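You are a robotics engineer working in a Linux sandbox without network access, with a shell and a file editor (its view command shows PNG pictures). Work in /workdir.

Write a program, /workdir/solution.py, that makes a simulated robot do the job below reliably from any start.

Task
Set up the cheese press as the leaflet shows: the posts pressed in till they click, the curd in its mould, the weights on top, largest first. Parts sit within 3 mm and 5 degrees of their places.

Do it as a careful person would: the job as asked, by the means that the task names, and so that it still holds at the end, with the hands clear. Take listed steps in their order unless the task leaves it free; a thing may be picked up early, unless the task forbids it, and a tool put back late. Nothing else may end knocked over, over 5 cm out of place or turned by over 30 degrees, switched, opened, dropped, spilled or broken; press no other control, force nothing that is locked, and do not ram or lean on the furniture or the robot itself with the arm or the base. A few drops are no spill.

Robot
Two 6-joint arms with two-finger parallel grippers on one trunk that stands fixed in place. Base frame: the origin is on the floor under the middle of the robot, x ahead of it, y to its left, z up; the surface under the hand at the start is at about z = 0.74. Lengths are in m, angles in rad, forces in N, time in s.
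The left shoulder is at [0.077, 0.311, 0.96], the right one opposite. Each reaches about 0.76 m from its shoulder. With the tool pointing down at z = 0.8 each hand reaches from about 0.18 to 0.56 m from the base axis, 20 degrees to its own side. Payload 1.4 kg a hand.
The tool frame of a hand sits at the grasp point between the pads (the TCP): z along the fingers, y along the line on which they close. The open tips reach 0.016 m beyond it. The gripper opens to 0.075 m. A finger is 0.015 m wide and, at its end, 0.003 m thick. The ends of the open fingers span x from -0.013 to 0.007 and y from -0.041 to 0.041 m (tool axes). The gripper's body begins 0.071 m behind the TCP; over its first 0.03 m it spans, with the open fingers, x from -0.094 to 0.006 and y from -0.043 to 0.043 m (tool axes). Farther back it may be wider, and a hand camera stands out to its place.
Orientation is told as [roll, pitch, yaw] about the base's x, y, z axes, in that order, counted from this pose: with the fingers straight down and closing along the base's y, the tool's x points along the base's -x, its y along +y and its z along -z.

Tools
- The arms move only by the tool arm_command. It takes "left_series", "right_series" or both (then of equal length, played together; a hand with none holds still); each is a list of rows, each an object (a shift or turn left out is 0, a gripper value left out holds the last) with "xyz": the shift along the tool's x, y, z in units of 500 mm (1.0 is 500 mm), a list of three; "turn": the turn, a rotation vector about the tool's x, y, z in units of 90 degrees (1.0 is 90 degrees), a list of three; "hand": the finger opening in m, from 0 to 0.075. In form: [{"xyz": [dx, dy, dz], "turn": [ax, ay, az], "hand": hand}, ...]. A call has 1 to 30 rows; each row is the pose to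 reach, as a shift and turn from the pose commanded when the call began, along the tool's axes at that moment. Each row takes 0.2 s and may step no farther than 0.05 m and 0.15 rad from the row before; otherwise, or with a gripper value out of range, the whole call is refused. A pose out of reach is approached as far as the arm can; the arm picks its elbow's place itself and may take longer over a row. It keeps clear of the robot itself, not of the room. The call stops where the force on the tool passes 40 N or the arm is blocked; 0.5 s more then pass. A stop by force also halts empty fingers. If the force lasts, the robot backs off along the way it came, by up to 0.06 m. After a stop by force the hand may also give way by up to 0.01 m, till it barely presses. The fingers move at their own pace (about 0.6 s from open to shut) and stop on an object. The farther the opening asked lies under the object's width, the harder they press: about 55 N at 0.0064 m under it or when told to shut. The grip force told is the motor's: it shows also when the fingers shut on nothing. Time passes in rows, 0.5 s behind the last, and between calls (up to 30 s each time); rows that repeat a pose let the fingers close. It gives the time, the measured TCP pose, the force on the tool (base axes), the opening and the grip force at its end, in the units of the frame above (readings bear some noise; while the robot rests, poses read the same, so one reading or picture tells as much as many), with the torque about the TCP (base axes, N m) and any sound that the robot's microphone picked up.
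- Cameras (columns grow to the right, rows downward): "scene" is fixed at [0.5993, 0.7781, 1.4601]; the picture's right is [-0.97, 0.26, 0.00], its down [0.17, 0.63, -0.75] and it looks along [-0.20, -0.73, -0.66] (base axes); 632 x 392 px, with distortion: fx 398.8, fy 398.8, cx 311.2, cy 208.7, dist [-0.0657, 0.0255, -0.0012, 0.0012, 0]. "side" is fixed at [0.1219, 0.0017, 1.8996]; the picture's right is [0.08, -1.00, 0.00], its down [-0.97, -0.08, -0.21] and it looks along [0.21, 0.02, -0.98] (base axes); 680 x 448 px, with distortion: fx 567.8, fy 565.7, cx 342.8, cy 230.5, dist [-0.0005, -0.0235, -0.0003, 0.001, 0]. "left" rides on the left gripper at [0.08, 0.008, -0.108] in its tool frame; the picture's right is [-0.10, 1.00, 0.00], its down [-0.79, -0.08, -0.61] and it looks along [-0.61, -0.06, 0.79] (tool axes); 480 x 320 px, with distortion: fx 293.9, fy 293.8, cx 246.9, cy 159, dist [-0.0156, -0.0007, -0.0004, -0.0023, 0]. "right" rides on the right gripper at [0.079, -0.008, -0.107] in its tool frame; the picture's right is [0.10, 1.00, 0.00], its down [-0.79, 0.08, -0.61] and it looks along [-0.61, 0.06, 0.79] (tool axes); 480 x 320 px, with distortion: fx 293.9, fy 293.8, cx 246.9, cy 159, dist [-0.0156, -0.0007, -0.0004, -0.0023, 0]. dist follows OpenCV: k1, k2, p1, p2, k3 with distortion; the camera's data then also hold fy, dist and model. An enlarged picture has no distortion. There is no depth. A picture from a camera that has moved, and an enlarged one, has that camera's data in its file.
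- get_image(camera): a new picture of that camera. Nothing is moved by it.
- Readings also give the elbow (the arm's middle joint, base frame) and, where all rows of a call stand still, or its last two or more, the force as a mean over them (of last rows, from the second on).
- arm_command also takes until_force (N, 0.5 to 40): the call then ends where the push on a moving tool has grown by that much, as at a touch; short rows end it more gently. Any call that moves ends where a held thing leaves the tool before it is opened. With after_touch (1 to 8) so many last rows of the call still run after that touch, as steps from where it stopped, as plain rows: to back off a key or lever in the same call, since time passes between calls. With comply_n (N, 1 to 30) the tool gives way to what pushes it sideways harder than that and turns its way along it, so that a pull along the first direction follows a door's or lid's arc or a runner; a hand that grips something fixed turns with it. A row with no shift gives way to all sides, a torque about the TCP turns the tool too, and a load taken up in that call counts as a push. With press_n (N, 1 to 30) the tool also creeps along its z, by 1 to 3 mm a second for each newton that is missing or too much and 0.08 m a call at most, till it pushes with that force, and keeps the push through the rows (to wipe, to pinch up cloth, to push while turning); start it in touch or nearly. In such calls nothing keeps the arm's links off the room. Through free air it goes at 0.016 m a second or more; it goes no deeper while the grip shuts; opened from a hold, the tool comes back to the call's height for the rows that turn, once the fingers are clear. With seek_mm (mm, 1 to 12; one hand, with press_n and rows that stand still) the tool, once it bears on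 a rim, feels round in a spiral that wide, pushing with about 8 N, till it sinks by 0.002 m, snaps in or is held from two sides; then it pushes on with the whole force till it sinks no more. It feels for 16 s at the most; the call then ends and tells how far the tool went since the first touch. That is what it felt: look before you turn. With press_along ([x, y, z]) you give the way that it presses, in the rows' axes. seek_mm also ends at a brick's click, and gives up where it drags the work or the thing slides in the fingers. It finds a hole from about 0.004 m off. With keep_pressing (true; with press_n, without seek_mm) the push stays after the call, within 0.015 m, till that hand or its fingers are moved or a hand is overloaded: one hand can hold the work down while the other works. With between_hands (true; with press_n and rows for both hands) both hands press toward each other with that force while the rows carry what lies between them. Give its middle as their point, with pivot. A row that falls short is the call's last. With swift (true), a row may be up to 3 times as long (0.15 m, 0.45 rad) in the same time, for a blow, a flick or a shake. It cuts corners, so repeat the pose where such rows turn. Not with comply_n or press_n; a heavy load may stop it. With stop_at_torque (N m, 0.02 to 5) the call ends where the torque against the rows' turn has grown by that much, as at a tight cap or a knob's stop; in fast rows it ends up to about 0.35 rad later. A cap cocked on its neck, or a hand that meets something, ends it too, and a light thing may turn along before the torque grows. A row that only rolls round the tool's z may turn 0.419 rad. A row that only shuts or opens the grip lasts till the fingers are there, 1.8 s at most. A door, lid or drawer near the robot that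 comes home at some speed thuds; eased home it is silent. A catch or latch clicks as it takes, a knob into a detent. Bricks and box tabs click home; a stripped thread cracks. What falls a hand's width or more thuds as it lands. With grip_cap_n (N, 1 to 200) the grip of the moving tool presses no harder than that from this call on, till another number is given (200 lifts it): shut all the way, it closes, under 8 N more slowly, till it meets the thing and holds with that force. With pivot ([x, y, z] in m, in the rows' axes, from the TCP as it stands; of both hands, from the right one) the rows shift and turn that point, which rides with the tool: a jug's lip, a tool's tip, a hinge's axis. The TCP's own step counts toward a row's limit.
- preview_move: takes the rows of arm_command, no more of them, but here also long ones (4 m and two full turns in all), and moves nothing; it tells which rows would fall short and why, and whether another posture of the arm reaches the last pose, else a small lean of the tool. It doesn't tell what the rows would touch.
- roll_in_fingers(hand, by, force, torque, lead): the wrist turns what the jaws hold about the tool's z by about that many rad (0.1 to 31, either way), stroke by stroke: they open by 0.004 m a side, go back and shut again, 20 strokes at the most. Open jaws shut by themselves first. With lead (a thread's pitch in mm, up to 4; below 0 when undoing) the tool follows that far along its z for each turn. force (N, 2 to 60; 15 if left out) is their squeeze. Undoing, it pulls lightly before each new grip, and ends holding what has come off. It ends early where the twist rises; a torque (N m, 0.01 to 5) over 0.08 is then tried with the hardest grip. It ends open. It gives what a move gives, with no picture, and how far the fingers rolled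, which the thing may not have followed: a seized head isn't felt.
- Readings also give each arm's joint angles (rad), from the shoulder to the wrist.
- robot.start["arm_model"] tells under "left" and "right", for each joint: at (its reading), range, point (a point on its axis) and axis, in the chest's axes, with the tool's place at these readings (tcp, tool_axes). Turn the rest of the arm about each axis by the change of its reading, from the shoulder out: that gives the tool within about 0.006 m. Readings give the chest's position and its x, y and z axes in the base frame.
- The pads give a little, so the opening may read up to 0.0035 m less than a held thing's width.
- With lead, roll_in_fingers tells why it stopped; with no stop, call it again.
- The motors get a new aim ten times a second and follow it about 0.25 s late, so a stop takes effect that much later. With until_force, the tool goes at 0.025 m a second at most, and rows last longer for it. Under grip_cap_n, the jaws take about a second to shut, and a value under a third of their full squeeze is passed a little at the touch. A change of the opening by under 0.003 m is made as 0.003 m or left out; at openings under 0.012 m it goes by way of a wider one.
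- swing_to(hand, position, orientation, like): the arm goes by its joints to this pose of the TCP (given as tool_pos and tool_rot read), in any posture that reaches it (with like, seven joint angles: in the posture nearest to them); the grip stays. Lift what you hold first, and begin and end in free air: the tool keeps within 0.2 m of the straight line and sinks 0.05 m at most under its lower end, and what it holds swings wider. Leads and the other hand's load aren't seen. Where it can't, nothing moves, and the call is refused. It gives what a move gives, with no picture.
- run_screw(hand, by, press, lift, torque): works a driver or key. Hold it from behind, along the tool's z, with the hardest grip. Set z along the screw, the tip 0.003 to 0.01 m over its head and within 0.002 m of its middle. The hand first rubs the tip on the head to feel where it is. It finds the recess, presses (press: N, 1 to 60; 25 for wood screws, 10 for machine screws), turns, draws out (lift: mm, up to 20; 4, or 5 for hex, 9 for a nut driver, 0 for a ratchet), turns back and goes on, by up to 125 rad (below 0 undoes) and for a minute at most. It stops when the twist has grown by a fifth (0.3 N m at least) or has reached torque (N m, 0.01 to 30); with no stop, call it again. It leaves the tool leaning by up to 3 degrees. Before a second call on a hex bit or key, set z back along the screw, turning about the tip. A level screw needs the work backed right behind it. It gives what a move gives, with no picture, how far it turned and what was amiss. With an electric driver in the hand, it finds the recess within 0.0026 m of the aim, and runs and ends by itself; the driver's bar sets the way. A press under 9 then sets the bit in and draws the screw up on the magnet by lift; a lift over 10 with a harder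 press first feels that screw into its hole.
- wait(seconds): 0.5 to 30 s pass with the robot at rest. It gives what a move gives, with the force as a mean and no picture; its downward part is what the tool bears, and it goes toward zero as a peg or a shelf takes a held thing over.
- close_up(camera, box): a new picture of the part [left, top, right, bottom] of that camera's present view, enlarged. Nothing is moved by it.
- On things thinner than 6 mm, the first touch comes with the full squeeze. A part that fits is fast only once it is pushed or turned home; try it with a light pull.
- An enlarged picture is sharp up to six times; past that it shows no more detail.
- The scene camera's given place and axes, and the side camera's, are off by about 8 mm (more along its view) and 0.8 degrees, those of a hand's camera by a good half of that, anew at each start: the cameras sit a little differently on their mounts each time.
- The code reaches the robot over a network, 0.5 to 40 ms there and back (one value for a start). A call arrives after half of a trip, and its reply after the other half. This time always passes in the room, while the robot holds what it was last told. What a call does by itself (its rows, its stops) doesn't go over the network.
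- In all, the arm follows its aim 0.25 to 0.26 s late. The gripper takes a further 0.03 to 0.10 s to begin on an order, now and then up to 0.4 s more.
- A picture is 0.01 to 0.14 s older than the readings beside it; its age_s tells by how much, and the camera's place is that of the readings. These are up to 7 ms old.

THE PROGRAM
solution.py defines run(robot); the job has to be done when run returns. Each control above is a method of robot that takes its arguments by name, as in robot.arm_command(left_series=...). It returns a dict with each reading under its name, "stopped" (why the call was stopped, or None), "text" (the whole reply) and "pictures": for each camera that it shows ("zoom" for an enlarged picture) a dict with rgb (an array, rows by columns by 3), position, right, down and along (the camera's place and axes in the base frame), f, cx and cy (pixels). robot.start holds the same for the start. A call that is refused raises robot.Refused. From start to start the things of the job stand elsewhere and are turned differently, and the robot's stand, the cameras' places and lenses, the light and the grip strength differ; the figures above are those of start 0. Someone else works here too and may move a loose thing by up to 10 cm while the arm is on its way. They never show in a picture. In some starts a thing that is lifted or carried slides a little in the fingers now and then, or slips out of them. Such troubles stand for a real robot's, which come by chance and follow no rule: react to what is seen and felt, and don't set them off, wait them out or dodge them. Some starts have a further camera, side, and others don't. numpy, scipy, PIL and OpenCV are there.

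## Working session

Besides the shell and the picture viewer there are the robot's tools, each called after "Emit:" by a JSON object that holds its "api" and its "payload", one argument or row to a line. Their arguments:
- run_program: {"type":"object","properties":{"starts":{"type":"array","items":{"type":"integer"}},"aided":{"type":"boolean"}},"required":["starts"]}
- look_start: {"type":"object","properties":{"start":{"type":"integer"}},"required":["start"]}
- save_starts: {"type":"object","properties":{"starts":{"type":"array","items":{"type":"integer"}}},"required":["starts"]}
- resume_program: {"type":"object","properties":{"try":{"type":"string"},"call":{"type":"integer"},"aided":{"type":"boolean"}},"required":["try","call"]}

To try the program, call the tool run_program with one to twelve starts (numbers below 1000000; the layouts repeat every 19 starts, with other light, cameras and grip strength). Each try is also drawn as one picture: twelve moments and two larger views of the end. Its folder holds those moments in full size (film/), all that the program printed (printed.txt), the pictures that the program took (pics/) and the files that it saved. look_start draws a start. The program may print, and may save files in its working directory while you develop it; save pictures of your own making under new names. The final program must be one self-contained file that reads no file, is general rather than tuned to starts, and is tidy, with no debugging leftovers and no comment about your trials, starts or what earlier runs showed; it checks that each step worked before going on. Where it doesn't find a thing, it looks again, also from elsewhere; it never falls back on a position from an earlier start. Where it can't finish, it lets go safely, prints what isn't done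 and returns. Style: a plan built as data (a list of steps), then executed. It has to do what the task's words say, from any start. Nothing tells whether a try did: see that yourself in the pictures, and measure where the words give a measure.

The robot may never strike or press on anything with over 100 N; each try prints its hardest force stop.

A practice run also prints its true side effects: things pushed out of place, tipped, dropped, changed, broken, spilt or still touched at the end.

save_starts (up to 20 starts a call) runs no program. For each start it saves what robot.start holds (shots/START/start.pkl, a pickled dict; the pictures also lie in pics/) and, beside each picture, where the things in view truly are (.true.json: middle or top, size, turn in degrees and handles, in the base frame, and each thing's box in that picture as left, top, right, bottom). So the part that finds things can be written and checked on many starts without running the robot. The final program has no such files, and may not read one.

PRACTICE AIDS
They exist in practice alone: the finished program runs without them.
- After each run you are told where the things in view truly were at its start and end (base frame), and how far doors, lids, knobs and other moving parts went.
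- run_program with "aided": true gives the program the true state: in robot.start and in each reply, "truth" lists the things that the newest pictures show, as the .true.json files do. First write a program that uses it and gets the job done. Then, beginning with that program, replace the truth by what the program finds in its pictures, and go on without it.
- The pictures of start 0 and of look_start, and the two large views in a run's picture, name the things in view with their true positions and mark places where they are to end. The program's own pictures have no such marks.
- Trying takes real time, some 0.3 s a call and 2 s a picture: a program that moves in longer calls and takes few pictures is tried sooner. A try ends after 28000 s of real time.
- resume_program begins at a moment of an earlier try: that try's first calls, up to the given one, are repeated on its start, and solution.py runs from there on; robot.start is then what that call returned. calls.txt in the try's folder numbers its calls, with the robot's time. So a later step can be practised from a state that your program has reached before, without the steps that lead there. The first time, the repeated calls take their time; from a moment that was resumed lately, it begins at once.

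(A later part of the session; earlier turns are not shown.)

```bash
cd /workdir; cat src/a_head.py src/f_arm.py
```

```text
"""Set up the cheese press in the order that its leaflet shows.

Each arm first calibrates its joints and its camera on the press's base. The
parts are found by fitting their outlines to the hand cameras' pictures. One
hand then brings a part to its seat while the other watches from the side.
Lengths are in metres and angles in radians; shapes are written in millimetres.
"""
import copy
import itertools
from contextlib import contextmanager, suppress
from dataclasses import dataclass
from functools import lru_cache
from operator import itemgetter

import cv2
import numpy as np
from scipy.optimize import least_squares
from scipy.spatial import ConvexHull
from scipy.spatial.transform import Rotation

MM = 1e-3
DEG = np.pi / 180
X, Y, Z = np.eye(3)
by_score = itemgetter(0)


class Trouble(Exception):
    """A step did not go as it should."""


class NotFound(Trouble):
    """A part is nowhere on the table."""


class NoWay(Trouble):
    """An arm cannot get to a pose without coming too near to something."""


class Stopped(Trouble):
    """An arm met too much force."""


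# ---------------------------------------------------------------- poses

def turn(vector):
    """The rotation matrix of a rotation vector, or of each of many."""
    vector = np.asarray(vector, float)
    if vector.ndim == 1:
        return cv2.Rodrigues(vector)[0]
    return Rotation.from_rotvec(vector.reshape(-1, 3)).as_matrix().reshape(vector.shape + (3,))


def about(axis, angle):
    return turn(np.multiply.outer(angle, axis))


def pose(place=(0, 0, 0), axes=np.eye(3)):
    place, axes = np.asarray(place, float), np.asarray(axes, float)
    T = np.zeros(np.broadcast_shapes(place.shape[:-1], axes.shape[:-2]) + (4, 4))
    T[..., :3, :3], T[..., :3, 3], T[..., 3, 3] = axes, place, 1
    return T


inv = np.linalg.inv


def apply(T, points):
    points = np.asarray(points, float)
    if T.ndim == 2:
        return points @ T[:3, :3].T + T[:3, 3]
    return points @ np.swapaxes(T[..., :3, :3], -1, -2) + T[..., None, :3, 3]


def raised(T, height):
    return pose(np.multiply.outer(height, Z)) @ T


def nudged(T, change):
    """T shifted by change[:3] and turned about its own origin by change[3:]."""
    return pose(T[:3, 3] + change[:3], turn(change[3:]) @ T[:3, :3])


def gap(T, origin):
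    """The change that nudges origin to T."""
    turned = Rotation.from_matrix(T[:3, :3] @ origin[:3, :3].T).as_rotvec()
    return np.r_[T[:3, 3] - origin[:3, 3], turned]


def norm(vectors):
    return np.linalg.norm(vectors, axis=-1)


def swing(start, end):
    """The least rotation that takes one unit vector to another."""
    axis = np.cross(start, end)
    return turn(axis / (norm(axis) + 1e-12) * np.arctan2(norm(axis), start @ end))


def lean(T):
    return np.arccos(np.clip(T[2, 2], -1, 1))


def spread(shift, angle):
    """Six standard deviations from millimetres and degrees, each one number or three."""
    return np.r_[np.ones(3) * shift * MM, np.ones(3) * angle * DEG]


# ---------------------------------------------------------------- an arm

PICTURE = np.array([480, 320])
OPEN = 0.075


class Arm:
    """Poses that go in and out of an arm are true ones: its readings and commands pass through its calibration."""

    def __init__(self, robot, side):
        self.robot, self.side = robot, side
        self.outward = 1 if side == 'left' else -1
        self.axis = np.array(robot.start['chest position']) + [0.06, 0.3 * self.outward, 0]
        self.errors = np.zeros(7)   # of the joints, see sagged
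        self.stand = np.eye(4)      # from where the arm is said to stand to where it does
        self.drift = np.eye(4)      # what pictures near the press have added to the calibration
        self.lead = np.zeros(6)     # how far the joints' commands run ahead to make up for friction
        self.held = None            # the thing in the fingers
        self.grip = None            # its pose in the tool frame
        self.adrift = False         # a stop has changed the commanded pose
        self.sounds = ''
        self.take(robot.start)
        self.aim = self.reading
        self.lens = View(robot.start['pictures'][side])
        self.told_mount = self.mount = inv(self.reading) @ self.lens.pose

    def take(self, reply):
        self.reply = reply
        swivel, shoulder, _, elbow, wrist, yaw, roll = reply[f'{self.side}_joint angles']
        mirror = self.outward
        self.joints = np.array([-mirror * swivel, shoulder, elbow, wrist, mirror * (yaw - np.pi / 2), mirror * roll])
        self.reading = forward(self.axis, self.joints)[0]
        self.opening = reply[f'{self.side}_gripper_width']
        self.sounds += str(reply.get('heard') or '')
        if self.held:
            self.held.pose = self.tool @ self.grip

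    @property
    def tool(self):
        return self.tool_at(self.joints)

    @property
    def hand(self):
        return Thing(hand_shape(round(self.opening / MM)), self.tool)

    @property
    def load(self):
        return HOLDS[self.held.shape].weight if self.held else 0

    def strained(self, limit):
        """Tell whether something keeps the tool by more than this from going sideways or down as commanded."""
        x, y, z = gap(self.aim, forward(self.axis, self.joints - give(self.joints, self.load))[0])[:3]
        return norm([x, y, min(z, 0)]) > limit + 2 * MM * self.load

    def tool_at(self, joints):
        return self.drift @ self.stand @ forward(self.axis, sagged(joints, self.errors))[0]

    def joints_for(self, T):
        return sagged(backward(self.axis, inv(self.drift @ self.stand) @ T), -self.errors)

    def leeway(self, T):
        return leeway(self.joints_for(T))

    def bearing(self, place):
        return np.arctan2(place[..., 1] - self.axis[1], place[..., 0] - self.axis[0])

    def station(self, radius, bearing, roll, tilt, height=0.98):
        """A pose about the shoulder. Bearing and roll are in degrees toward the arm's own side."""
        bearing, roll = self.outward * bearing * DEG, self.outward * roll * DEG
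        place = self.axis * [1, 1, 0] + [radius * np.cos(bearing), radius * np.sin(bearing), height]
        return pose(place, pointing(bearing + roll, tilt * DEG))

    def viewpoint(self, target, distance, heading, tilt):
        """The tool's pose that has the target in the part of the picture that is free of the fingers."""
        ray = self.mount[:3, :3] @ [0, -0.21, 0.978]
        axes = pointing(heading, tilt)
        back = self.mount[:3, 3] + np.multiply.outer(distance, ray)
        return pose(target - (axes @ back[..., None])[..., 0], axes)

    def play(self, rows, **options):
        """Send rows; it is a trouble if they are stopped or fall short."""
        self.take(self.robot.arm_command(**{f'{self.side}_series': rows}, **options))
        stopped = self.reply['stopped']
        if not stopped and not any('out of reach' in key for key in self.reply):
            return
        self.aim, self.lead, self.adrift = self.reading, np.zeros(6), True
        self.relax()
        if not stopped:
            raise NoWay(f'the {self.side} arm fell short')
        if 'left the tool' in stopped:
            self.lose()
        raise Stopped(f'the {self.side} arm was stopped')

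    def relax(self):
        """Where it is not known what pose stands commanded, command the very one that the arm is at."""
        place, axes, joints = (list(self.reply[f'{self.side}_{key}'])
                               for key in ('tool_pos', 'tool_rot', 'joint angles'))
        with suppress(self.robot.Refused):
            if self.adrift:
                reply = self.robot.swing_to(hand=self.side, position=place, orientation=axes, like=joints)
                self.aim, self.adrift = self.reading, False
                self.take(reply)

    def lose(self):
        """Give up what was held as fallen straight down."""
        if self.held:
            self.held.pose[2, 3], self.held = BOARD, None
        raise Trouble(f'it slipped out of the {self.side} hand')

    def follow(self, aims):
        for begin in range(0, len(aims), 30):
            steps = inv(self.aim) @ aims[begin:begin + 30]
            turns = Rotation.from_matrix(steps[:, :3, :3]).as_rotvec()
            self.play([{'xyz': (step[:3, 3] / 0.5).tolist(), 'turn': (turned / (np.pi / 2)).tolist()}
                       for step, turned in zip(steps, turns)])
            self.aim = self.aim @ steps[-1]

    def move(self, *goals, pace=1.0, rows=2):
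        """Go through the goals: straight where the tool hardly turns, else by the joints."""
        aims = [self.aim]
        for goal in goals:
            joints = self.joints_for(goal)
            joints = np.clip(joints - give(joints, self.load) + self.lead, *JOINT_RANGE.T)
            start, end = aims[-1], forward(self.axis, joints)[0]
            probe = self.between(start, end, np.linspace(0, 1, 13))
            hops = np.array([gap(b, a) for a, b in zip(probe, probe[1:])])
            swept = np.abs(np.diff(backward(self.axis, probe), axis=0)).max()
            length = 12 * max(norm(hops[:, :3]).max() / 0.04, norm(hops[:, 3:]).max() / 0.12, swept / 0.14) / pace
            for count in itertools.count(rows):
                speeds = np.minimum(0.3 * np.minimum(np.arange(1, count + 1), np.arange(count, 0, -1)), 1)
                if speeds.sum() >= length:
                    break
            aims.extend(self.between(start, end, np.cumsum(speeds) / speeds.sum()))
        self.follow(np.array(aims[1:]))

    def between(self, start, end, shares):
        change = gap(end, start)
        if norm(change[3:]) < 0.15 and norm(change[:2]) < 0.06:
            steps = np.outer(shares, change)
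            return pose(start[:3, 3] + steps[:, :3], turn(steps[:, 3:]) @ start[:3, :3])
        start, end = backward(self.axis, start), backward(self.axis, end)
        return forward(self.axis, start + np.outer(shares, end - start))[0]

    def miss(self, goal):
        """The shift and turn that the foot of what is held, or else the tool, lacks of its goal."""
        point = pose(self.grip[:3, 3] if self.held else 0 * Z)
        return gap(goal @ point, self.tool @ point)

    def correct(self, goal, miss, spared):
        """Lead the joints so as to make up for most of a miss. A small turn is spared and left to friction."""
        point = pose(self.grip[:3, 3] if self.held else 0 * Z)
        change = 0.8 * np.r_[miss[:3], miss[3:] * max(0, 1 - spared / (norm(miss[3:]) + 1e-9))]
        self.lead = self.lead + self.joints_for(nudged(goal @ point, change) @ inv(point)) - self.joints_for(goal)

    def settle(self, goal, sideways, upward, tries, askew=1.3 * DEG):
        """Go to a goal and correct till the readings are within the tolerances; give the miss that is left."""
        if self.leeway(goal) < -0.01:
            raise NoWay(f'the {self.side} arm does not reach')
        for attempt in itertools.count(1):
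            self.move(goal, pace=0.5, rows=3)
            miss = self.miss(goal)
            if self.strained(15 * MM) and norm(miss[:3]) > 5 * MM:
                self.lead = np.zeros(6)
                raise Stopped(f'the {self.side} hand is held back')
            if attempt == tries or (norm(miss[:2]) < sideways and abs(miss[2]) < upward and norm(miss[3:]) < askew):
                return miss
            self.correct(goal, miss, askew / 3)

    def descend(self, goals):
        """Go down through goals that lie a few millimetres apart; tell whether the hand kept up with them."""
        lead, lags = self.lead, []
        for goal in goals:
            self.move(goal, pace=0.5, rows=3)
            miss = self.miss(goal)
            lags.append(-miss[2])
            if lags[-1] > np.median(lags[-4:-1] or lags) + 6 * MM:
                self.lead = lead
                return False
            self.correct(goal, miss * [1, 1, 0, 1, 1, 1], 0.5 * DEG)
        return True

    def push(self, force):
        """Press straight down with about this force, and ease off. Each soft joint is led by what it will give."""
        joints, lead = backward(self.axis, self.aim), give(self.joints, force)
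        rising = np.linspace(0, 1, 3 + min(int(np.abs(lead).sum() / 0.06), 7))[1:]
        shares = np.r_[rising, 1, 1, 1, rising[::-1], 0]
        self.follow(forward(self.axis, np.clip(joints + np.outer(shares, lead), *JOINT_RANGE.T))[0])

    def set_fingers(self, opening, **options):
        with suppress(NoWay):
            self.play([{'hand': float(np.clip(opening, 0, OPEN))}] + [{}] * 3, **options)

    def shut(self, force):
        """Shut the fingers with a force. A very light grip often comes out wrong, and is then taken anew."""
        self.set_fingers(0, grip_cap_n=force)
        for wider in np.tile((4, 7, 5.5, 6.5), 4) * MM:
            if force > 5 or 0.8 * force < self.reply[f'{self.side}_finger_force'] < 2.2 * force:
                return
            self.set_fingers(self.opening + wider)
            self.set_fingers(0)

    def look(self, points=None):
        """A picture from the hand's camera: all of its view, or enlarged to hold the points."""
        middle, size = PICTURE / 2, 1.0
        if points is not None:
            self.lens.pose = self.tool @ self.mount
            pixels = np.clip(self.lens.project(points), 0, PICTURE)
            size = np.clip(((np.ptp(pixels, axis=0) + 24) / PICTURE).max(), 0.25, 1)
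            middle = np.clip((pixels.min(0) + pixels.max(0)) / 2, size * PICTURE / 2, PICTURE - size * PICTURE / 2)
        frame = np.r_[middle - size * PICTURE / 2, middle + size * PICTURE / 2].round().astype(int)
        view = View(self.robot.close_up(camera=self.side, box=frame.tolist())['pictures']['zoom'])
        view.joints, view.hand = self.joints, self.hand.shape
        return self.locate(view)

    def locate(self, view):
        view.pose, view.mount = self.tool_at(view.joints) @ self.mount, self.mount
        return view
```

```bash
cd /workdir; sed -n 1,330p src/j_job.py
```

```text
# ---------------------------------------------------------------- the plan

@dataclass(frozen=True)
class Put:
    """Bring a part to its seat. Heights and places are in millimetres."""
    part: str
    guide: str        # the part that centres it
    seat: tuple       # where its foot ends, in the base's frame
    mouth: float      # how high over the seat its foot is when it meets the guide
    drop: float = 0   # how high over the seat it is let go
    slack: float = 3  # how far off its seat it may seem to be, once it is let go

    def __str__(self):
        return f'put {self.part} in its place'


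@dataclass(frozen=True)
class Press:
    """Push a part down, ever harder, till it clicks."""
    part: str
    forces: tuple = (14, 20, 26, 32, 37)

    def __str__(self):
        return f'press {self.part} in till it clicks'


def leaflet_steps(holes):
    steps = [Put('the dish', 'the base', (0, 0, 29), mouth=6),
             Put('the mould', 'the dish', (0, 0, 33), mouth=7),
             Put('the curd', 'the mould', (0, 0, 36.5), mouth=53, drop=37, slack=8),
             Put('the follower', 'the mould', (0, 0, 73.5), mouth=16, slack=4),
             Put('the pusher', 'the follower', (0, 0, 82.5), mouth=18, slack=4)]
    for post, hole in zip(POSTS, holes):
        steps += [Put(post, 'the base', (*hole, 16.5), mouth=19, slack=6), Press(post)]
    return steps + [Put('the plate', 'the base', (0, 0, 114.5), mouth=40),
                    Put('the large weight', 'the plate', (0, 0, 128.5), mouth=86),
                    Put('the middle weight', 'the plate', (0, 0, 154.8), mouth=60),
                    Put('the small weight', 'the plate', (0, 0, 181.1), mouth=34)]


POSTS = ['post 1', 'post 2', 'post 3', 'post 4']
ROUND_PARTS = [{DISH: 'the dish'}, {MOULD: 'the mould'}, {CURD: 'the curd'}, {FOLLOWER: 'the follower'},
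               {PUSHER: 'the pusher'},
               {LARGE: 'the large weight', MIDDLE: 'the middle weight', SMALL: 'the small weight'}]

# Stations from which the table is surveyed: radius, bearing, roll, tilt.
SURVEY = [(0.2, 65, -75, -5), (0.24, 40, -40, -5), (0.33, 35, 0, 3), (0.33, 20, 0, 20), (0.33, -10, 0, 20),
          (0.33, -40, 0, 20), (0.33, -35, 0, 3), (0.33, 0, 0, 3), (0.24, -5, 0, -3), (0.25, -50, -30, -5),
          (0.22, -35, 85, -5), (0.2, 10, 80, -5)]
REST = (0.22, 35, 0, 0)

# Views of the base for the calibration: distance, roll, tilt.
CALIBRATION = [(0.30, -70, 15), (0.38, -40, 35), (0.29, -10, 0), (0.36, 20, 25), (0.29, 75, 5), (0.36, 55, 35),
               (0.42, 0, 40), (0.25, 0, 20)]

PARTS_LAYER = Thing(box((170, 1000), (-800, 800), (700, 790)), np.eye(4))
POSTS_LAYER = Thing(box((170, 1000), (-800, 800), (700, 890)), np.eye(4))
SWINGS = np.array([0, -5, 5, -10, 10, -17, 17, -25, 25]) * DEG
TRIES = 9  # for a step; half way through them, a part that is still in hand is put back and taken anew
DIPS = 4   # of a part into its guide's mouth, in one try


# ---------------------------------------------------------------- knowing the table

class Workplace:
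    """The two arms and what they know of the table."""

    def __init__(self, robot):
        self.arms = [Arm(robot, 'left'), Arm(robot, 'right')]
        self.things = {}
        self.fixtures = [FLOOR, PLATFORM]
        self.seated = []    # the parts on the base
        self.middles = {}   # for each arm, the middle of the parts on its side

    @property
    def base(self):
        return self.things['the base']

    @property
    def obstacles(self):
        return self.fixtures + list(self.things.values())

    @property
    def scenery(self):
        return [PLATFORM] + list(self.things.values())

    def other(self, arm):
        return self.arms[arm is self.arms[0]]

    def nearer(self, place):
        return min(self.arms, key=lambda arm: norm(place - arm.axis))

    def note(self, *args):
        pass

    @contextmanager
    def keeping_high(self):
        """Stay above anything that may stand on the table."""
        self.fixtures.append(POSTS_LAYER)
        try:
            yield
        finally:
            self.fixtures.remove(POSTS_LAYER)

    def go(self, arm, *goals):
        """Go to the first of the goals that there is a free way to."""
        arm.relax()
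        for goal in goals:
            route = path_to(arm, goal, self.obstacles + [PARTS_LAYER], self.other(arm))
            with suppress(NoWay):
                if route:
                    arm.move(*route)
                    if arm.strained(30 * MM):
                        raise Stopped(f'the {arm.side} arm has met something')
                    return
        raise NoWay(f'the {arm.side} arm finds no free way')

    def rest(self, arm):
        if norm(arm.miss(arm.station(*REST)) * LEVERS) > 0.02:
            self.go(arm, arm.station(*REST))

    def regard(self, arm, target, distance, heading, tilt, part=None):
        """Bring a camera to where it sees a target, or all of a part, about as asked; tell whether it could."""
        tools = vantages(arm, target, distance, heading, tilt, self.obstacles + [PARTS_LAYER], self.other(arm))[:300]
        points = apply(part.pose, part.shape.skin) if part else target[None]
        shown = in_view(arm, tools, points, [thing for thing in self.scenery if thing is not part] if part else [PLATFORM])
        with suppress(NoWay):
            self.go(arm, *tools[shown >= max([0.2, *shown]) - 0.15][:20:5])
            return True
        return False

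    def survey(self, arm, shift):
        views = []
        self.rest(self.other(arm))
        for radius, bearing, roll, tilt in SURVEY:
            tool = arm.station(radius, bearing + shift, roll, tilt)
            if arm.leeway(tool) > 0.02 and hand_room(tool[None], OPEN, self.obstacles)[0] > 0.025:
                with suppress(NoWay):
                    self.go(arm, tool)
                    views.append(arm.look())
        self.rest(arm)
        return views

    def learn(self):
        """Survey the table, calibrate the arms on the base, and find the parts."""
        for arm in self.arms:
            arm.move(arm.station(*REST))
        seen, sightings, base = [], [], None

        def sight(arm, view):
            nonlocal base
            seen.append((arm, arm.locate(view)))
            if base is None or len(outline(Thing(BASE, base), view, [PLATFORM])[0]) > 60:
                sighting = sight_base(arm, view, base)
                if sighting:
                    sightings.append(sighting)
                    base = calibrate(self.arms, sightings)

        for shift in (0, 12, -8):
            for arm in self.arms:
                for view in self.survey(arm, shift):
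                    sight(arm, view)
            if base is not None:
                break
        else:
            raise NotFound('the base is not to be found')
        surveyed = list(seen)
        with self.keeping_high():
            for arm in self.arms:
                for distance, roll, tilt in CALIBRATION:
                    target = apply(base, Z * BASE.height)
                    if self.regard(arm, target, distance, arm.bearing(target) + arm.outward * roll * DEG, tilt * DEG):
                        sight(arm, arm.look())
                self.rest(arm)
                sightings += filter(None, [sight_fingers(arm, [view for whose, view in seen if whose is arm])])
        self.things['the base'] = Thing(BASE, calibrate(self.arms, sightings))
        self.take_stock([arm.locate(view) for arm, view in surveyed])
        if 'the rack' not in self.things:
            self.search('the rack')
        for name in ['the plate'] + [name for names in ROUND_PARTS for name in names.values()]:
            if name not in self.things:
                with suppress(NotFound):
                    self.search(name)
        self.fixtures.append(leaflet_behind(max(self.base.place[0], self.things['the rack'].place[0])))
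        self.middles = {arm: np.mean([thing.place for thing in self.things.values()
                                      if self.nearer(thing.place) is arm and thing is not self.base], axis=0)
                        for arm in self.arms}

    def take_stock(self, views):
        """Look in the views for the parts whose places are not known."""
        def enter(name, thing):
            if thing:
                self.things[name] = thing

        if 'the rack' not in self.things:
            for name, thing in zip(['the rack'] + POSTS, find_rack(views, self.scenery) or ()):
                enter(name, thing)
        if 'the plate' not in self.things:
            enter('the plate', find_plate(views, self.scenery))
        for names in ROUND_PARTS:
            shapes = [shape for shape, name in names.items() if name not in self.things]
            for shape, thing in find_round(shapes, views, self.scenery).items():
                enter(names[shape], thing)
        for name in POSTS:
            if name not in self.things and 'the rack' in self.things:
                holes = [self.things['the rack'].pose @ pose(np.r_[hole, 0] * MM) for hole in RACK_HOLES]
                enter(name, find_post(holes, views, self.scenery))

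    def search(self, name):
        """Find a part that is not where it was: first near there, then all over the table."""
        lost = self.things.pop(name, None)
        with self.keeping_high():
            if lost:
                near, views = np.r_[lost.place[:2], BOARD], []
                for arm in (self.nearer(near), self.other(self.nearer(near))):
                    self.rest(self.other(arm))
                    for roll in (-50, 0, 50):
                        if self.regard(arm, near, 0.36, arm.bearing(near) + roll * DEG, 5 * DEG):
                            views.append(arm.look())
                    self.take_stock(views)
                    self.note('searched', name, views)
                    if name in self.things:
                        return
            for shift in (12, -8):
                self.take_stock([view for arm in self.arms for view in self.survey(arm, shift)])
                if name in self.things:
                    return
        raise NotFound(f'{name} is not to be found')

    def spot(self, part, views, reach):
        """Measure a part anew near where it was; tell whether it is there."""
        others = [thing for thing in self.scenery if thing is not part]
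        starts = [pose(slide(part, views[0], others, 2 * reach)) @ part.pose, part.pose]
        shift, angle = 5, 7
        if part.shape in COLOURS:
            starts += leanings(starts[0], part.shape, 15 * DEG)
        elif part.shape is POST and lean(part.pose) < 30 * DEG:
            starts, shift, angle = [pose([*T[:2, 3], part.place[2]]) for T in starts], (5, 5, 0.5), 0.05
        quality, found = fit_from(starts, part.shape, views, others, shift, angle, reach)
        self.note('spot', quality, part, found or part)
        if quality < telling(part.shape):
            return False
        if part.shape in COLOURS and lean(found.pose) < 4 * DEG:
            found.pose = leanings(found.pose, part.shape, 0)[0]
        if part.shape is not PLATE:
            found.pose = pose(found.place, swing(part.pose[:3, 2], found.pose[:3, 2]) @ part.pose[:3, :3])
        part.pose = found.pose
        return True

    def check_base(self, arm):
        """Follow the base, and what is on it, if it has been pushed aside."""
        press, top = [self.base] + self.seated, apply(self.base.pose, Z * BASE.height)
        arm.drift = np.eye(4)
        if not self.regard(arm, top, 0.34, arm.bearing(top), 25 * DEG):
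            return
        motion = base_motion(press, arm.look(), [thing for thing in self.scenery if thing not in press])
        self.note('base', gap(motion @ self.base.pose, self.base.pose) * 1e3)
        if norm(gap(motion @ self.base.pose, self.base.pose) * LEVERS) > 4 * MM:
            self.other(arm).drift = np.eye(4)
            for thing in press:
                thing.pose = motion @ thing.pose


# ---------------------------------------------------------------- the work

class Worker(Workplace):
    """Carries out the steps."""

    def __init__(self, robot):
        super().__init__(robot)
        self.tries = 0       # how often the present step has gone wrong
        self.origin = None   # where the part in hand was taken from

    @property
    def holder(self):
        return next((arm for arm in self.arms if arm.held), None)

    @property
    def clicked(self):
        return any(word in arm.sounds for arm in self.arms for word in ('snap', 'click'))

    def do(self, step):
        """Carry out a step, and try again where it goes wrong."""
        action = {Put: self.put, Press: self.press}[type(step)]
        for self.tries in range(TRIES):
            try:
                if self.tries:
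                    self.back_off()
                    self.check_base(self.other(self.holder) if self.holder else self.nearer(self.base.place))
                return action(step)
            except NotFound:
                raise
            except Trouble as trouble:
                print(f'{step.part}: {trouble}')
                self.note('trouble', str(trouble))
        raise Trouble(f'{TRIES} tries have failed')

    def back_off(self):
        """Raise the hands that are low, with what they hold, and take them to their rests."""
        for arm in self.arms:
            if not arm.held and arm.opening < OPEN - 0.005:
                arm.set_fingers(arm.opening + 0.012)
            if load_room(arm, arm.tool[None], self.obstacles)[0] < 0.03:
                with suppress(NoWay):
                    arm.move(above(arm, arm.tool, arm.tool[2, 3] + 0.06), pace=0.5)
        for arm in sorted(self.arms, key=lambda arm: bool(arm.held)) * 2:
            with suppress(NoWay):
                self.rest(arm)

    def finish(self):
        """Put back what is held, and take the hands away."""
        for _ in range(3):
            with suppress(Trouble):
                self.back_off()
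                if not self.holder:
                    return
                self.set_down(self.holder, self.origin)

    def seat(self, step):
        return self.base.pose @ pose(np.array(step.seat) * MM)

    def site(self, step):
        return Site(raised(self.seat(step), step.drop * MM), (step.mouth - step.drop + 20) * MM,
                    [self.base] + self.seated, step.part == 'the plate')

    def put(self, step):
        if self.holder and self.tries == TRIES // 2:
            self.set_down(self.holder, self.origin)
        if not self.holder:
            if self.is_there(step):
```

```bash
cd /workdir; sed -n 331,620p src/j_job.py
```

```text
                return
            self.take(step.part, self.site(step))
        arm = self.holder
        self.bring(arm, step)
        self.let_go(arm)
        if not self.inspect(arm, step):
            raise Trouble('it does not sit as it should')

    def is_there(self, step):
        """Where a part was let go or lost over its seat, look again whether it sits there."""
        part, seat = self.things.get(step.part), self.seat(step)
        if not part or norm(part.place[:2] - seat[:2, 3]) > 0.015:
            return False
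        part.pose, arm = pose(seat[:3, 3], seat[:3, :3]), self.nearer(part.place)
        self.rest(self.other(arm))
        if not self.regard(arm, part.middle, 0.26, arm.bearing(part.place), 20 * DEG):
            return False
        self.post_watcher(arm, part, part.pose, arm.tool)
        return self.inspect(arm, step)

    # ------------------------------------------------------------ taking a part

    def take(self, name, site):
        """Pick a part up so that it can go to a site; where it lies badly for that, move it to an open place first."""
        grasp, view = self.look_over(name, site)
        part = self.things[name]
        if grasp.score < 0.15 or (HOLDS[part.shape].uneven and lean(part.pose) > DEG):
            place = self.open_place(grasp.arm, part)
            self.note('staged', place.pose[:3, 3] * 1e3)
            self.grasp(plan_grasp(grasp.arm, part, place, self.obstacles), part, view)
            self.lift(grasp.arm)
            self.set_down(grasp.arm, place.pose @ plan_spin(grasp.arm, place, self.obstacles))
            grasp, view = self.look_over(name, site)
            part = self.things[name]
        self.grasp(grasp, part, view)
        self.lift(grasp.arm)

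    def open_place(self, arm, part):
        """A site on the table, amid where the parts were laid out, with room round it."""
        steps = np.arange(-0.12, 0.13, 0.02)
        places = np.array([(*(self.middles[arm][:2] + step), BOARD + MM) for step in itertools.product(steps, steps)])
        room = clearance(places[:, None] + 0.02 * Z, part.shape.size, [t for t in self.scenery if t is not part])
        cost = norm(places - self.middles[arm]) + 6 * np.maximum(0.03 - room, 0)
        cost += 2 * np.maximum(0.28 - norm(places[:, :2] - arm.axis[:2]), 0)
        return Site(pose(places[cost.argmin()]), 0.05, [FLOOR])

    def look_over(self, name, site):
        """Look at a part from above with the arm that suits it best; give that arm's grasp and its view."""
        for _ in range(3):
            part = self.things.get(name)
            if part:
                grasp = plan_grasp(self.nearer(part.place), part, site, self.obstacles)
                if grasp.score < 0.15:
                    farther = plan_grasp(self.other(grasp.arm), part, site, self.obstacles)
                    grasp = farther if farther.score > 0.3 else grasp
                arm, tool = grasp.arm, part.pose @ grasp.tool
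                self.rest(self.other(arm))
                arm.drift = np.eye(4)
                heading = np.arctan2(-tool[0, 1], tool[1, 1])
                if self.regard(arm, part.middle, 0.24 + part.shape.size, heading, 10 * DEG, part):
                    view = arm.look(apply(part.pose, part.shape.skin * 1.5))
                    if self.spot(part, [view], 6 * MM):
                        return plan_grasp(arm, part, site, self.obstacles), view
            self.search(name)
        raise Trouble('it is not seen well enough')

    def grasp(self, grasp, part, *views):
        """Come down on a part, looking at it on the way, and shut the fingers on it."""
        arm, hold = grasp.arm, HOLDS[part.shape]
        self.note('grasp', grasp)
        if grasp.score < 0:
            raise Trouble('there is no way to take it')
        arm.set_fingers(hold.opening * MM)
        self.go(arm, raised(part.pose @ grasp.tool, 0.055))
        for heights in ((0.025, 0), (0,)):
            if not self.spot(part, [arm.look(apply(part.pose, part.shape.skin * 1.2)), *views], 3 * MM):
                raise Trouble('it is not where it was')
            for height in heights:
                goal = raised(part.pose @ grasp.tool, height)
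                if norm(arm.miss(goal)[:3]) > 1.5 * MM:
                    arm.settle(goal, 1.5 * MM, 1.5 * MM + 0.1 * height, tries=4)
        arm.shut(hold.force)
        self.note('closed', arm)
        if not max(hold.width - 5, 1) < arm.opening / MM < hold.width + 3:
            arm.set_fingers(hold.opening * MM)
            raise Trouble('the fingers did not shut on it')
        grip = inv(arm.tool) @ part.pose
        between_pads = grip[:3, 2] * [1, 0, 1]
        grip = pose(axes=swing(grip[:3, 2], between_pads / norm(between_pads))) @ grip
        grip[1, 3] = inv(grasp.tool)[1, 3]
        arm.held, arm.grip, self.origin = part, grip, part.pose

    def lift(self, arm):
        """Lift a part, and see how it lies in the fingers."""
        part = arm.held
        for each in self.arms:
            each.sounds = ''
        arm.settle(raised(arm.tool, 0.055), 4 * MM, 5 * MM, tries=3)
        self.check_grip(arm, [arm.look(apply(part.pose, part.shape.skin * 1.2))], arm.hand)

    def check_grip(self, arm, views, hand):
        """Follow a part that has slid or swung in the fingers."""
        part, hold = arm.held, HOLDS[arm.held.shape]
        quality = refit(part, views, self.scenery + [hand] * (len(views) > 1), hand.pose, hold.play, SWINGS)
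        self.note('grip', arm, quality, inv(hand.pose) @ part.pose)
        if arm.opening / MM < max(hold.width - 7, 0.5) or (quality < 0.35 and hold.width < 7):
            arm.lose()
        if quality < 0.35:
            part.pose = arm.tool @ arm.grip
            raise Trouble('it is not seen in the fingers')
        arm.grip = inv(hand.pose) @ part.pose

    def set_down(self, arm, place):
        """Set the part in hand down at a pose on the table."""
        tool = place @ inv(arm.grip)
        self.rest(self.other(arm))
        self.go(arm, raised(tool, 0.05))
        for height in (0.025, 0.007):
            arm.settle(raised(tool, height), 1.5 * MM, 1.5 * MM, tries=4)
        arm.move(tool, pace=0.5, rows=3)
        self.let_go(arm)

    def let_go(self, arm):
        """Open the fingers, and rise from the part."""
        part, arm.held = arm.held, None
        arm.set_fingers(HOLDS[part.shape].release * MM)
        arm.lead = np.zeros(6)
        arm.move(above(arm, arm.tool, arm.tool[2, 3] + 0.045), pace=0.5)

    # ------------------------------------------------------------ seating it

    def post_watcher(self, arm, part, mouth, tool, eye=None):
        """Bring the idle hand to where it sees a part at its guide's mouth past the working hand, and from another
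        side than an eye does: the working hand's camera, unless one is given."""
        watcher, target = self.other(arm), mouth[:3, 3]
        blocks = [thing for thing in self.scenery + [Thing(arm.hand.shape, tool)] if thing is not part]
        heading = watcher.bearing(target) + (0, 40, -40)[self.tries % 3] * DEG
        tools = vantages(watcher, target, 0.32, heading, 30 * DEG, self.obstacles, arm, tool)[:120]
        first = target - (apply(tool, arm.mount[:3, 3]) if eye is None else eye)
        rays = target - (tools @ watcher.mount)[:, :3, 3]
        across = norm(np.cross(first, rays)) / norm(first) / norm(rays)
        shown = in_view(watcher, tools, apply(raised(mouth, 5 * MM), part.shape.skin), blocks)
        self.go(watcher, *tools[np.argsort(0.002 * np.arange(len(tools)) - shown - across)[:60:6]])

    def watch(self, arm, part, anchors):
        """Look at a part with both hands. Where the working hand sees too little of the anchors, the idle one
        looks from a second side in its stead."""
        watcher = self.other(arm)
        points = np.vstack([apply(thing.pose, thing.shape.skin) for thing in (part, self.base)])
        views = [arm.look(points), watcher.look(points)]
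        if arm.held and sum(len(outline(thing, views[0], self.scenery)[0]) for thing in anchors) < 48:
            with suppress(NoWay):
                self.post_watcher(arm, part, part.pose, arm.tool, views[1].place)
                views.append(watcher.look(points))
                views[0].ignored = anchors
        return views

    def measure(self, arm, step, reach):
        """Correct by sight what is known of the hands, the part and its guide. Give the part's quality."""
        part, guide, hand = self.things[step.part], self.things[step.guide], arm.hand
        anchors = list(dict.fromkeys([self.base, guide] + [thing for thing in self.seated if thing.shape is POST]))
        views, others = self.watch(arm, part, anchors), self.scenery + [hand]
        before = [view.pose for view in views]

        def freedoms():
            return ([Freedom([views[0], hand] + [part] * bool(arm.held), hand.pose, spread(2, 0.4))]
                    + [Freedom([view], view.pose, spread(2, 0.3)) for view in views[1:]]
                    + [loose(guide, 0.7, 0.3)] * (guide is not self.base))

        match = fit(anchors, views, freedoms(), others, 5 * MM if views[0].ignored else reach)
        found, sought = sum(match.count(thing) for thing in anchors)
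        if found < 0.5 * sought - 5:
            raise Trouble('the press is not where it was')
        if views[0].ignored:
            self.check_grip(arm, views[:1], hand)
            fit([part], views[1:], freedoms()[:1], others, 5 * MM)
        if arm.held:
            self.check_grip(arm, views, hand)
        else:
            fit([part], views, [loose(part, 2, 3)], others, 4 * MM)
        own = Freedom([part], hand.pose, HOLDS[part.shape].play) if arm.held else loose(part, 2, 3)
        match = fit([part] + anchors, views, freedoms() + [own], others, 2 * MM)
        self.note('measure', arm, step, match, [part] + anchors, views, hand)
        for each, i in ((arm, 0), (self.other(arm), -1)):
            each.drift = views[i].pose @ inv(before[i]) @ each.drift
        if arm.held:
            arm.grip = inv(hand.pose) @ part.pose
        return match.quality(part)

    def line_up(self, arm, step, place, askew=1.3 * DEG):
        """Bring the part in hand to a pose, by the readings and by sight."""
        for _ in range(4):
            self.note('settled', arm.settle(place() @ inv(arm.grip), 0.7 * MM, 1.5 * MM, tries=7, askew=askew))
            self.measure(arm, step, 2 * MM)
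            if norm(arm.held.place[:2] - place()[:2, 3]) < MM and lean(arm.held.pose) < 1.15 * askew:
                break

    def bring(self, arm, step):
        """Carry the part over its seat, line it up with its guide, lower it, and centre it on the base."""
        part, guide = arm.held, self.things[step.guide]
        spin = plan_spin(arm, self.site(step), self.obstacles)

        def place(height):
            aside = (guide.place - self.base.place) * [1, 1, 0] * (height > step.drop + 3)
            return pose(aside + Z * height * MM) @ self.seat(step) @ spin

        self.rest(self.other(arm))
        self.go(arm, place(step.mouth + 22) @ inv(arm.grip))
        self.post_watcher(arm, part, place(step.mouth), place(step.mouth) @ inv(arm.grip))
        self.measure(arm, step, 5 * MM)
        heights = np.linspace(step.mouth - 1, step.drop + 2.5, 2 + int((step.mouth - step.drop - 3.5) / 7))
        for _ in range(DIPS):
            self.line_up(arm, step, lambda: place(step.mouth + 3.5))
            if arm.descend([place(height) @ inv(arm.grip) for height in heights]):
                break
            self.note('caught', (part.place - self.seat(step)[:3, 3]) * 1e3, np.array(arm.reply[arm.side + '_force']))
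        else:
            raise Trouble('it is caught on the way down')
        if step.drop:
            self.line_up(arm, step, lambda: place(step.drop), askew=0.35 * DEG)
        else:
            if part.shape is not POST:
                self.line_up(arm, step, lambda: place(2.5))
            arm.settle(place(0) @ inv(arm.grip), 2 * MM, 1.2 * MM, tries=3)
            self.note('down', arm, step)
            self.measure(arm, step, 2 * MM)
        if part.place[2] > place(step.drop + np.clip(0.4 * (step.mouth - step.drop), 3.5, 6))[2, 3]:
            arm.lead = np.zeros(6)
            raise Trouble('it does not go into its place')

    def inspect(self, arm, step):
        """Tell whether a part sits in its place."""
        part, seat = self.things[step.part], self.seat(step)
        part.pose = raised(part.pose, seat[2, 3] - part.place[2])
        quality = self.measure(arm, step, 2.5 * MM)
        offset = (part.place - seat[:3, 3]) / MM
        if quality < 0.45 or max(norm(offset[:2]), abs(offset[2]), 0.6 * lean(part.pose) / DEG) > step.slack:
            return False
        place = seat[:2, 3] if part.shape in (CURD, POST) else part.place[:2]
        part.pose = pose([*place, seat[2, 3]], swing(part.pose[:3, 2], Z) @ part.pose[:3, :3])
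        self.seated.append(part)
        return True

    # ------------------------------------------------------------ pressing it home

    def press(self, step):
        """Take hold of a part anew, and push till it clicks. The arms take turns if it does not."""
        if self.clicked:
            return
        part, shove = self.things[step.part], Shove(step.forces[2], [self.base] + self.seated)
        near, far = (plan_grasp(arm, part, shove, self.obstacles)
                     for arm in (self.nearer(part.place), self.other(self.nearer(part.place))))
        grasp = far if far.score > (0.15 if self.tries % 2 else near.score + 0.3) else near
        arm, stand = grasp.arm, part.pose
        self.rest(self.other(arm))
        self.grasp(grasp, part)
        try:
            for force in step.forces:
                with suppress(Stopped, NoWay):
                    arm.push(force)
                self.note('pushed', force, (part.place - stand[:3, 3]) * 1e3)
                if self.clicked or part.place[2] < stand[2, 3] - 0.02:
                    break
        finally:
            part.pose = stand
            self.let_go(arm)
        if not self.clicked:
            raise Trouble('it did not click')


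def run(robot):
    worker, steps = Worker(robot), leaflet_steps(HOLES)
    try:
        worker.learn()
        worker.note('learnt')
        left_shoulder = apply(inv(worker.base.pose), worker.arms[0].axis)[:2] / MM
        steps = leaflet_steps(sorted(HOLES, key=lambda hole: -norm(hole - left_shoulder)))
        while steps:
            worker.note('step', steps[0])
            worker.do(steps[0])
            steps.pop(0)
    except (Trouble, robot.Refused) as trouble:
        print(f'Stopped: {trouble}. Not done:', '; '.join(map(str, steps)))
    worker.finish()
```

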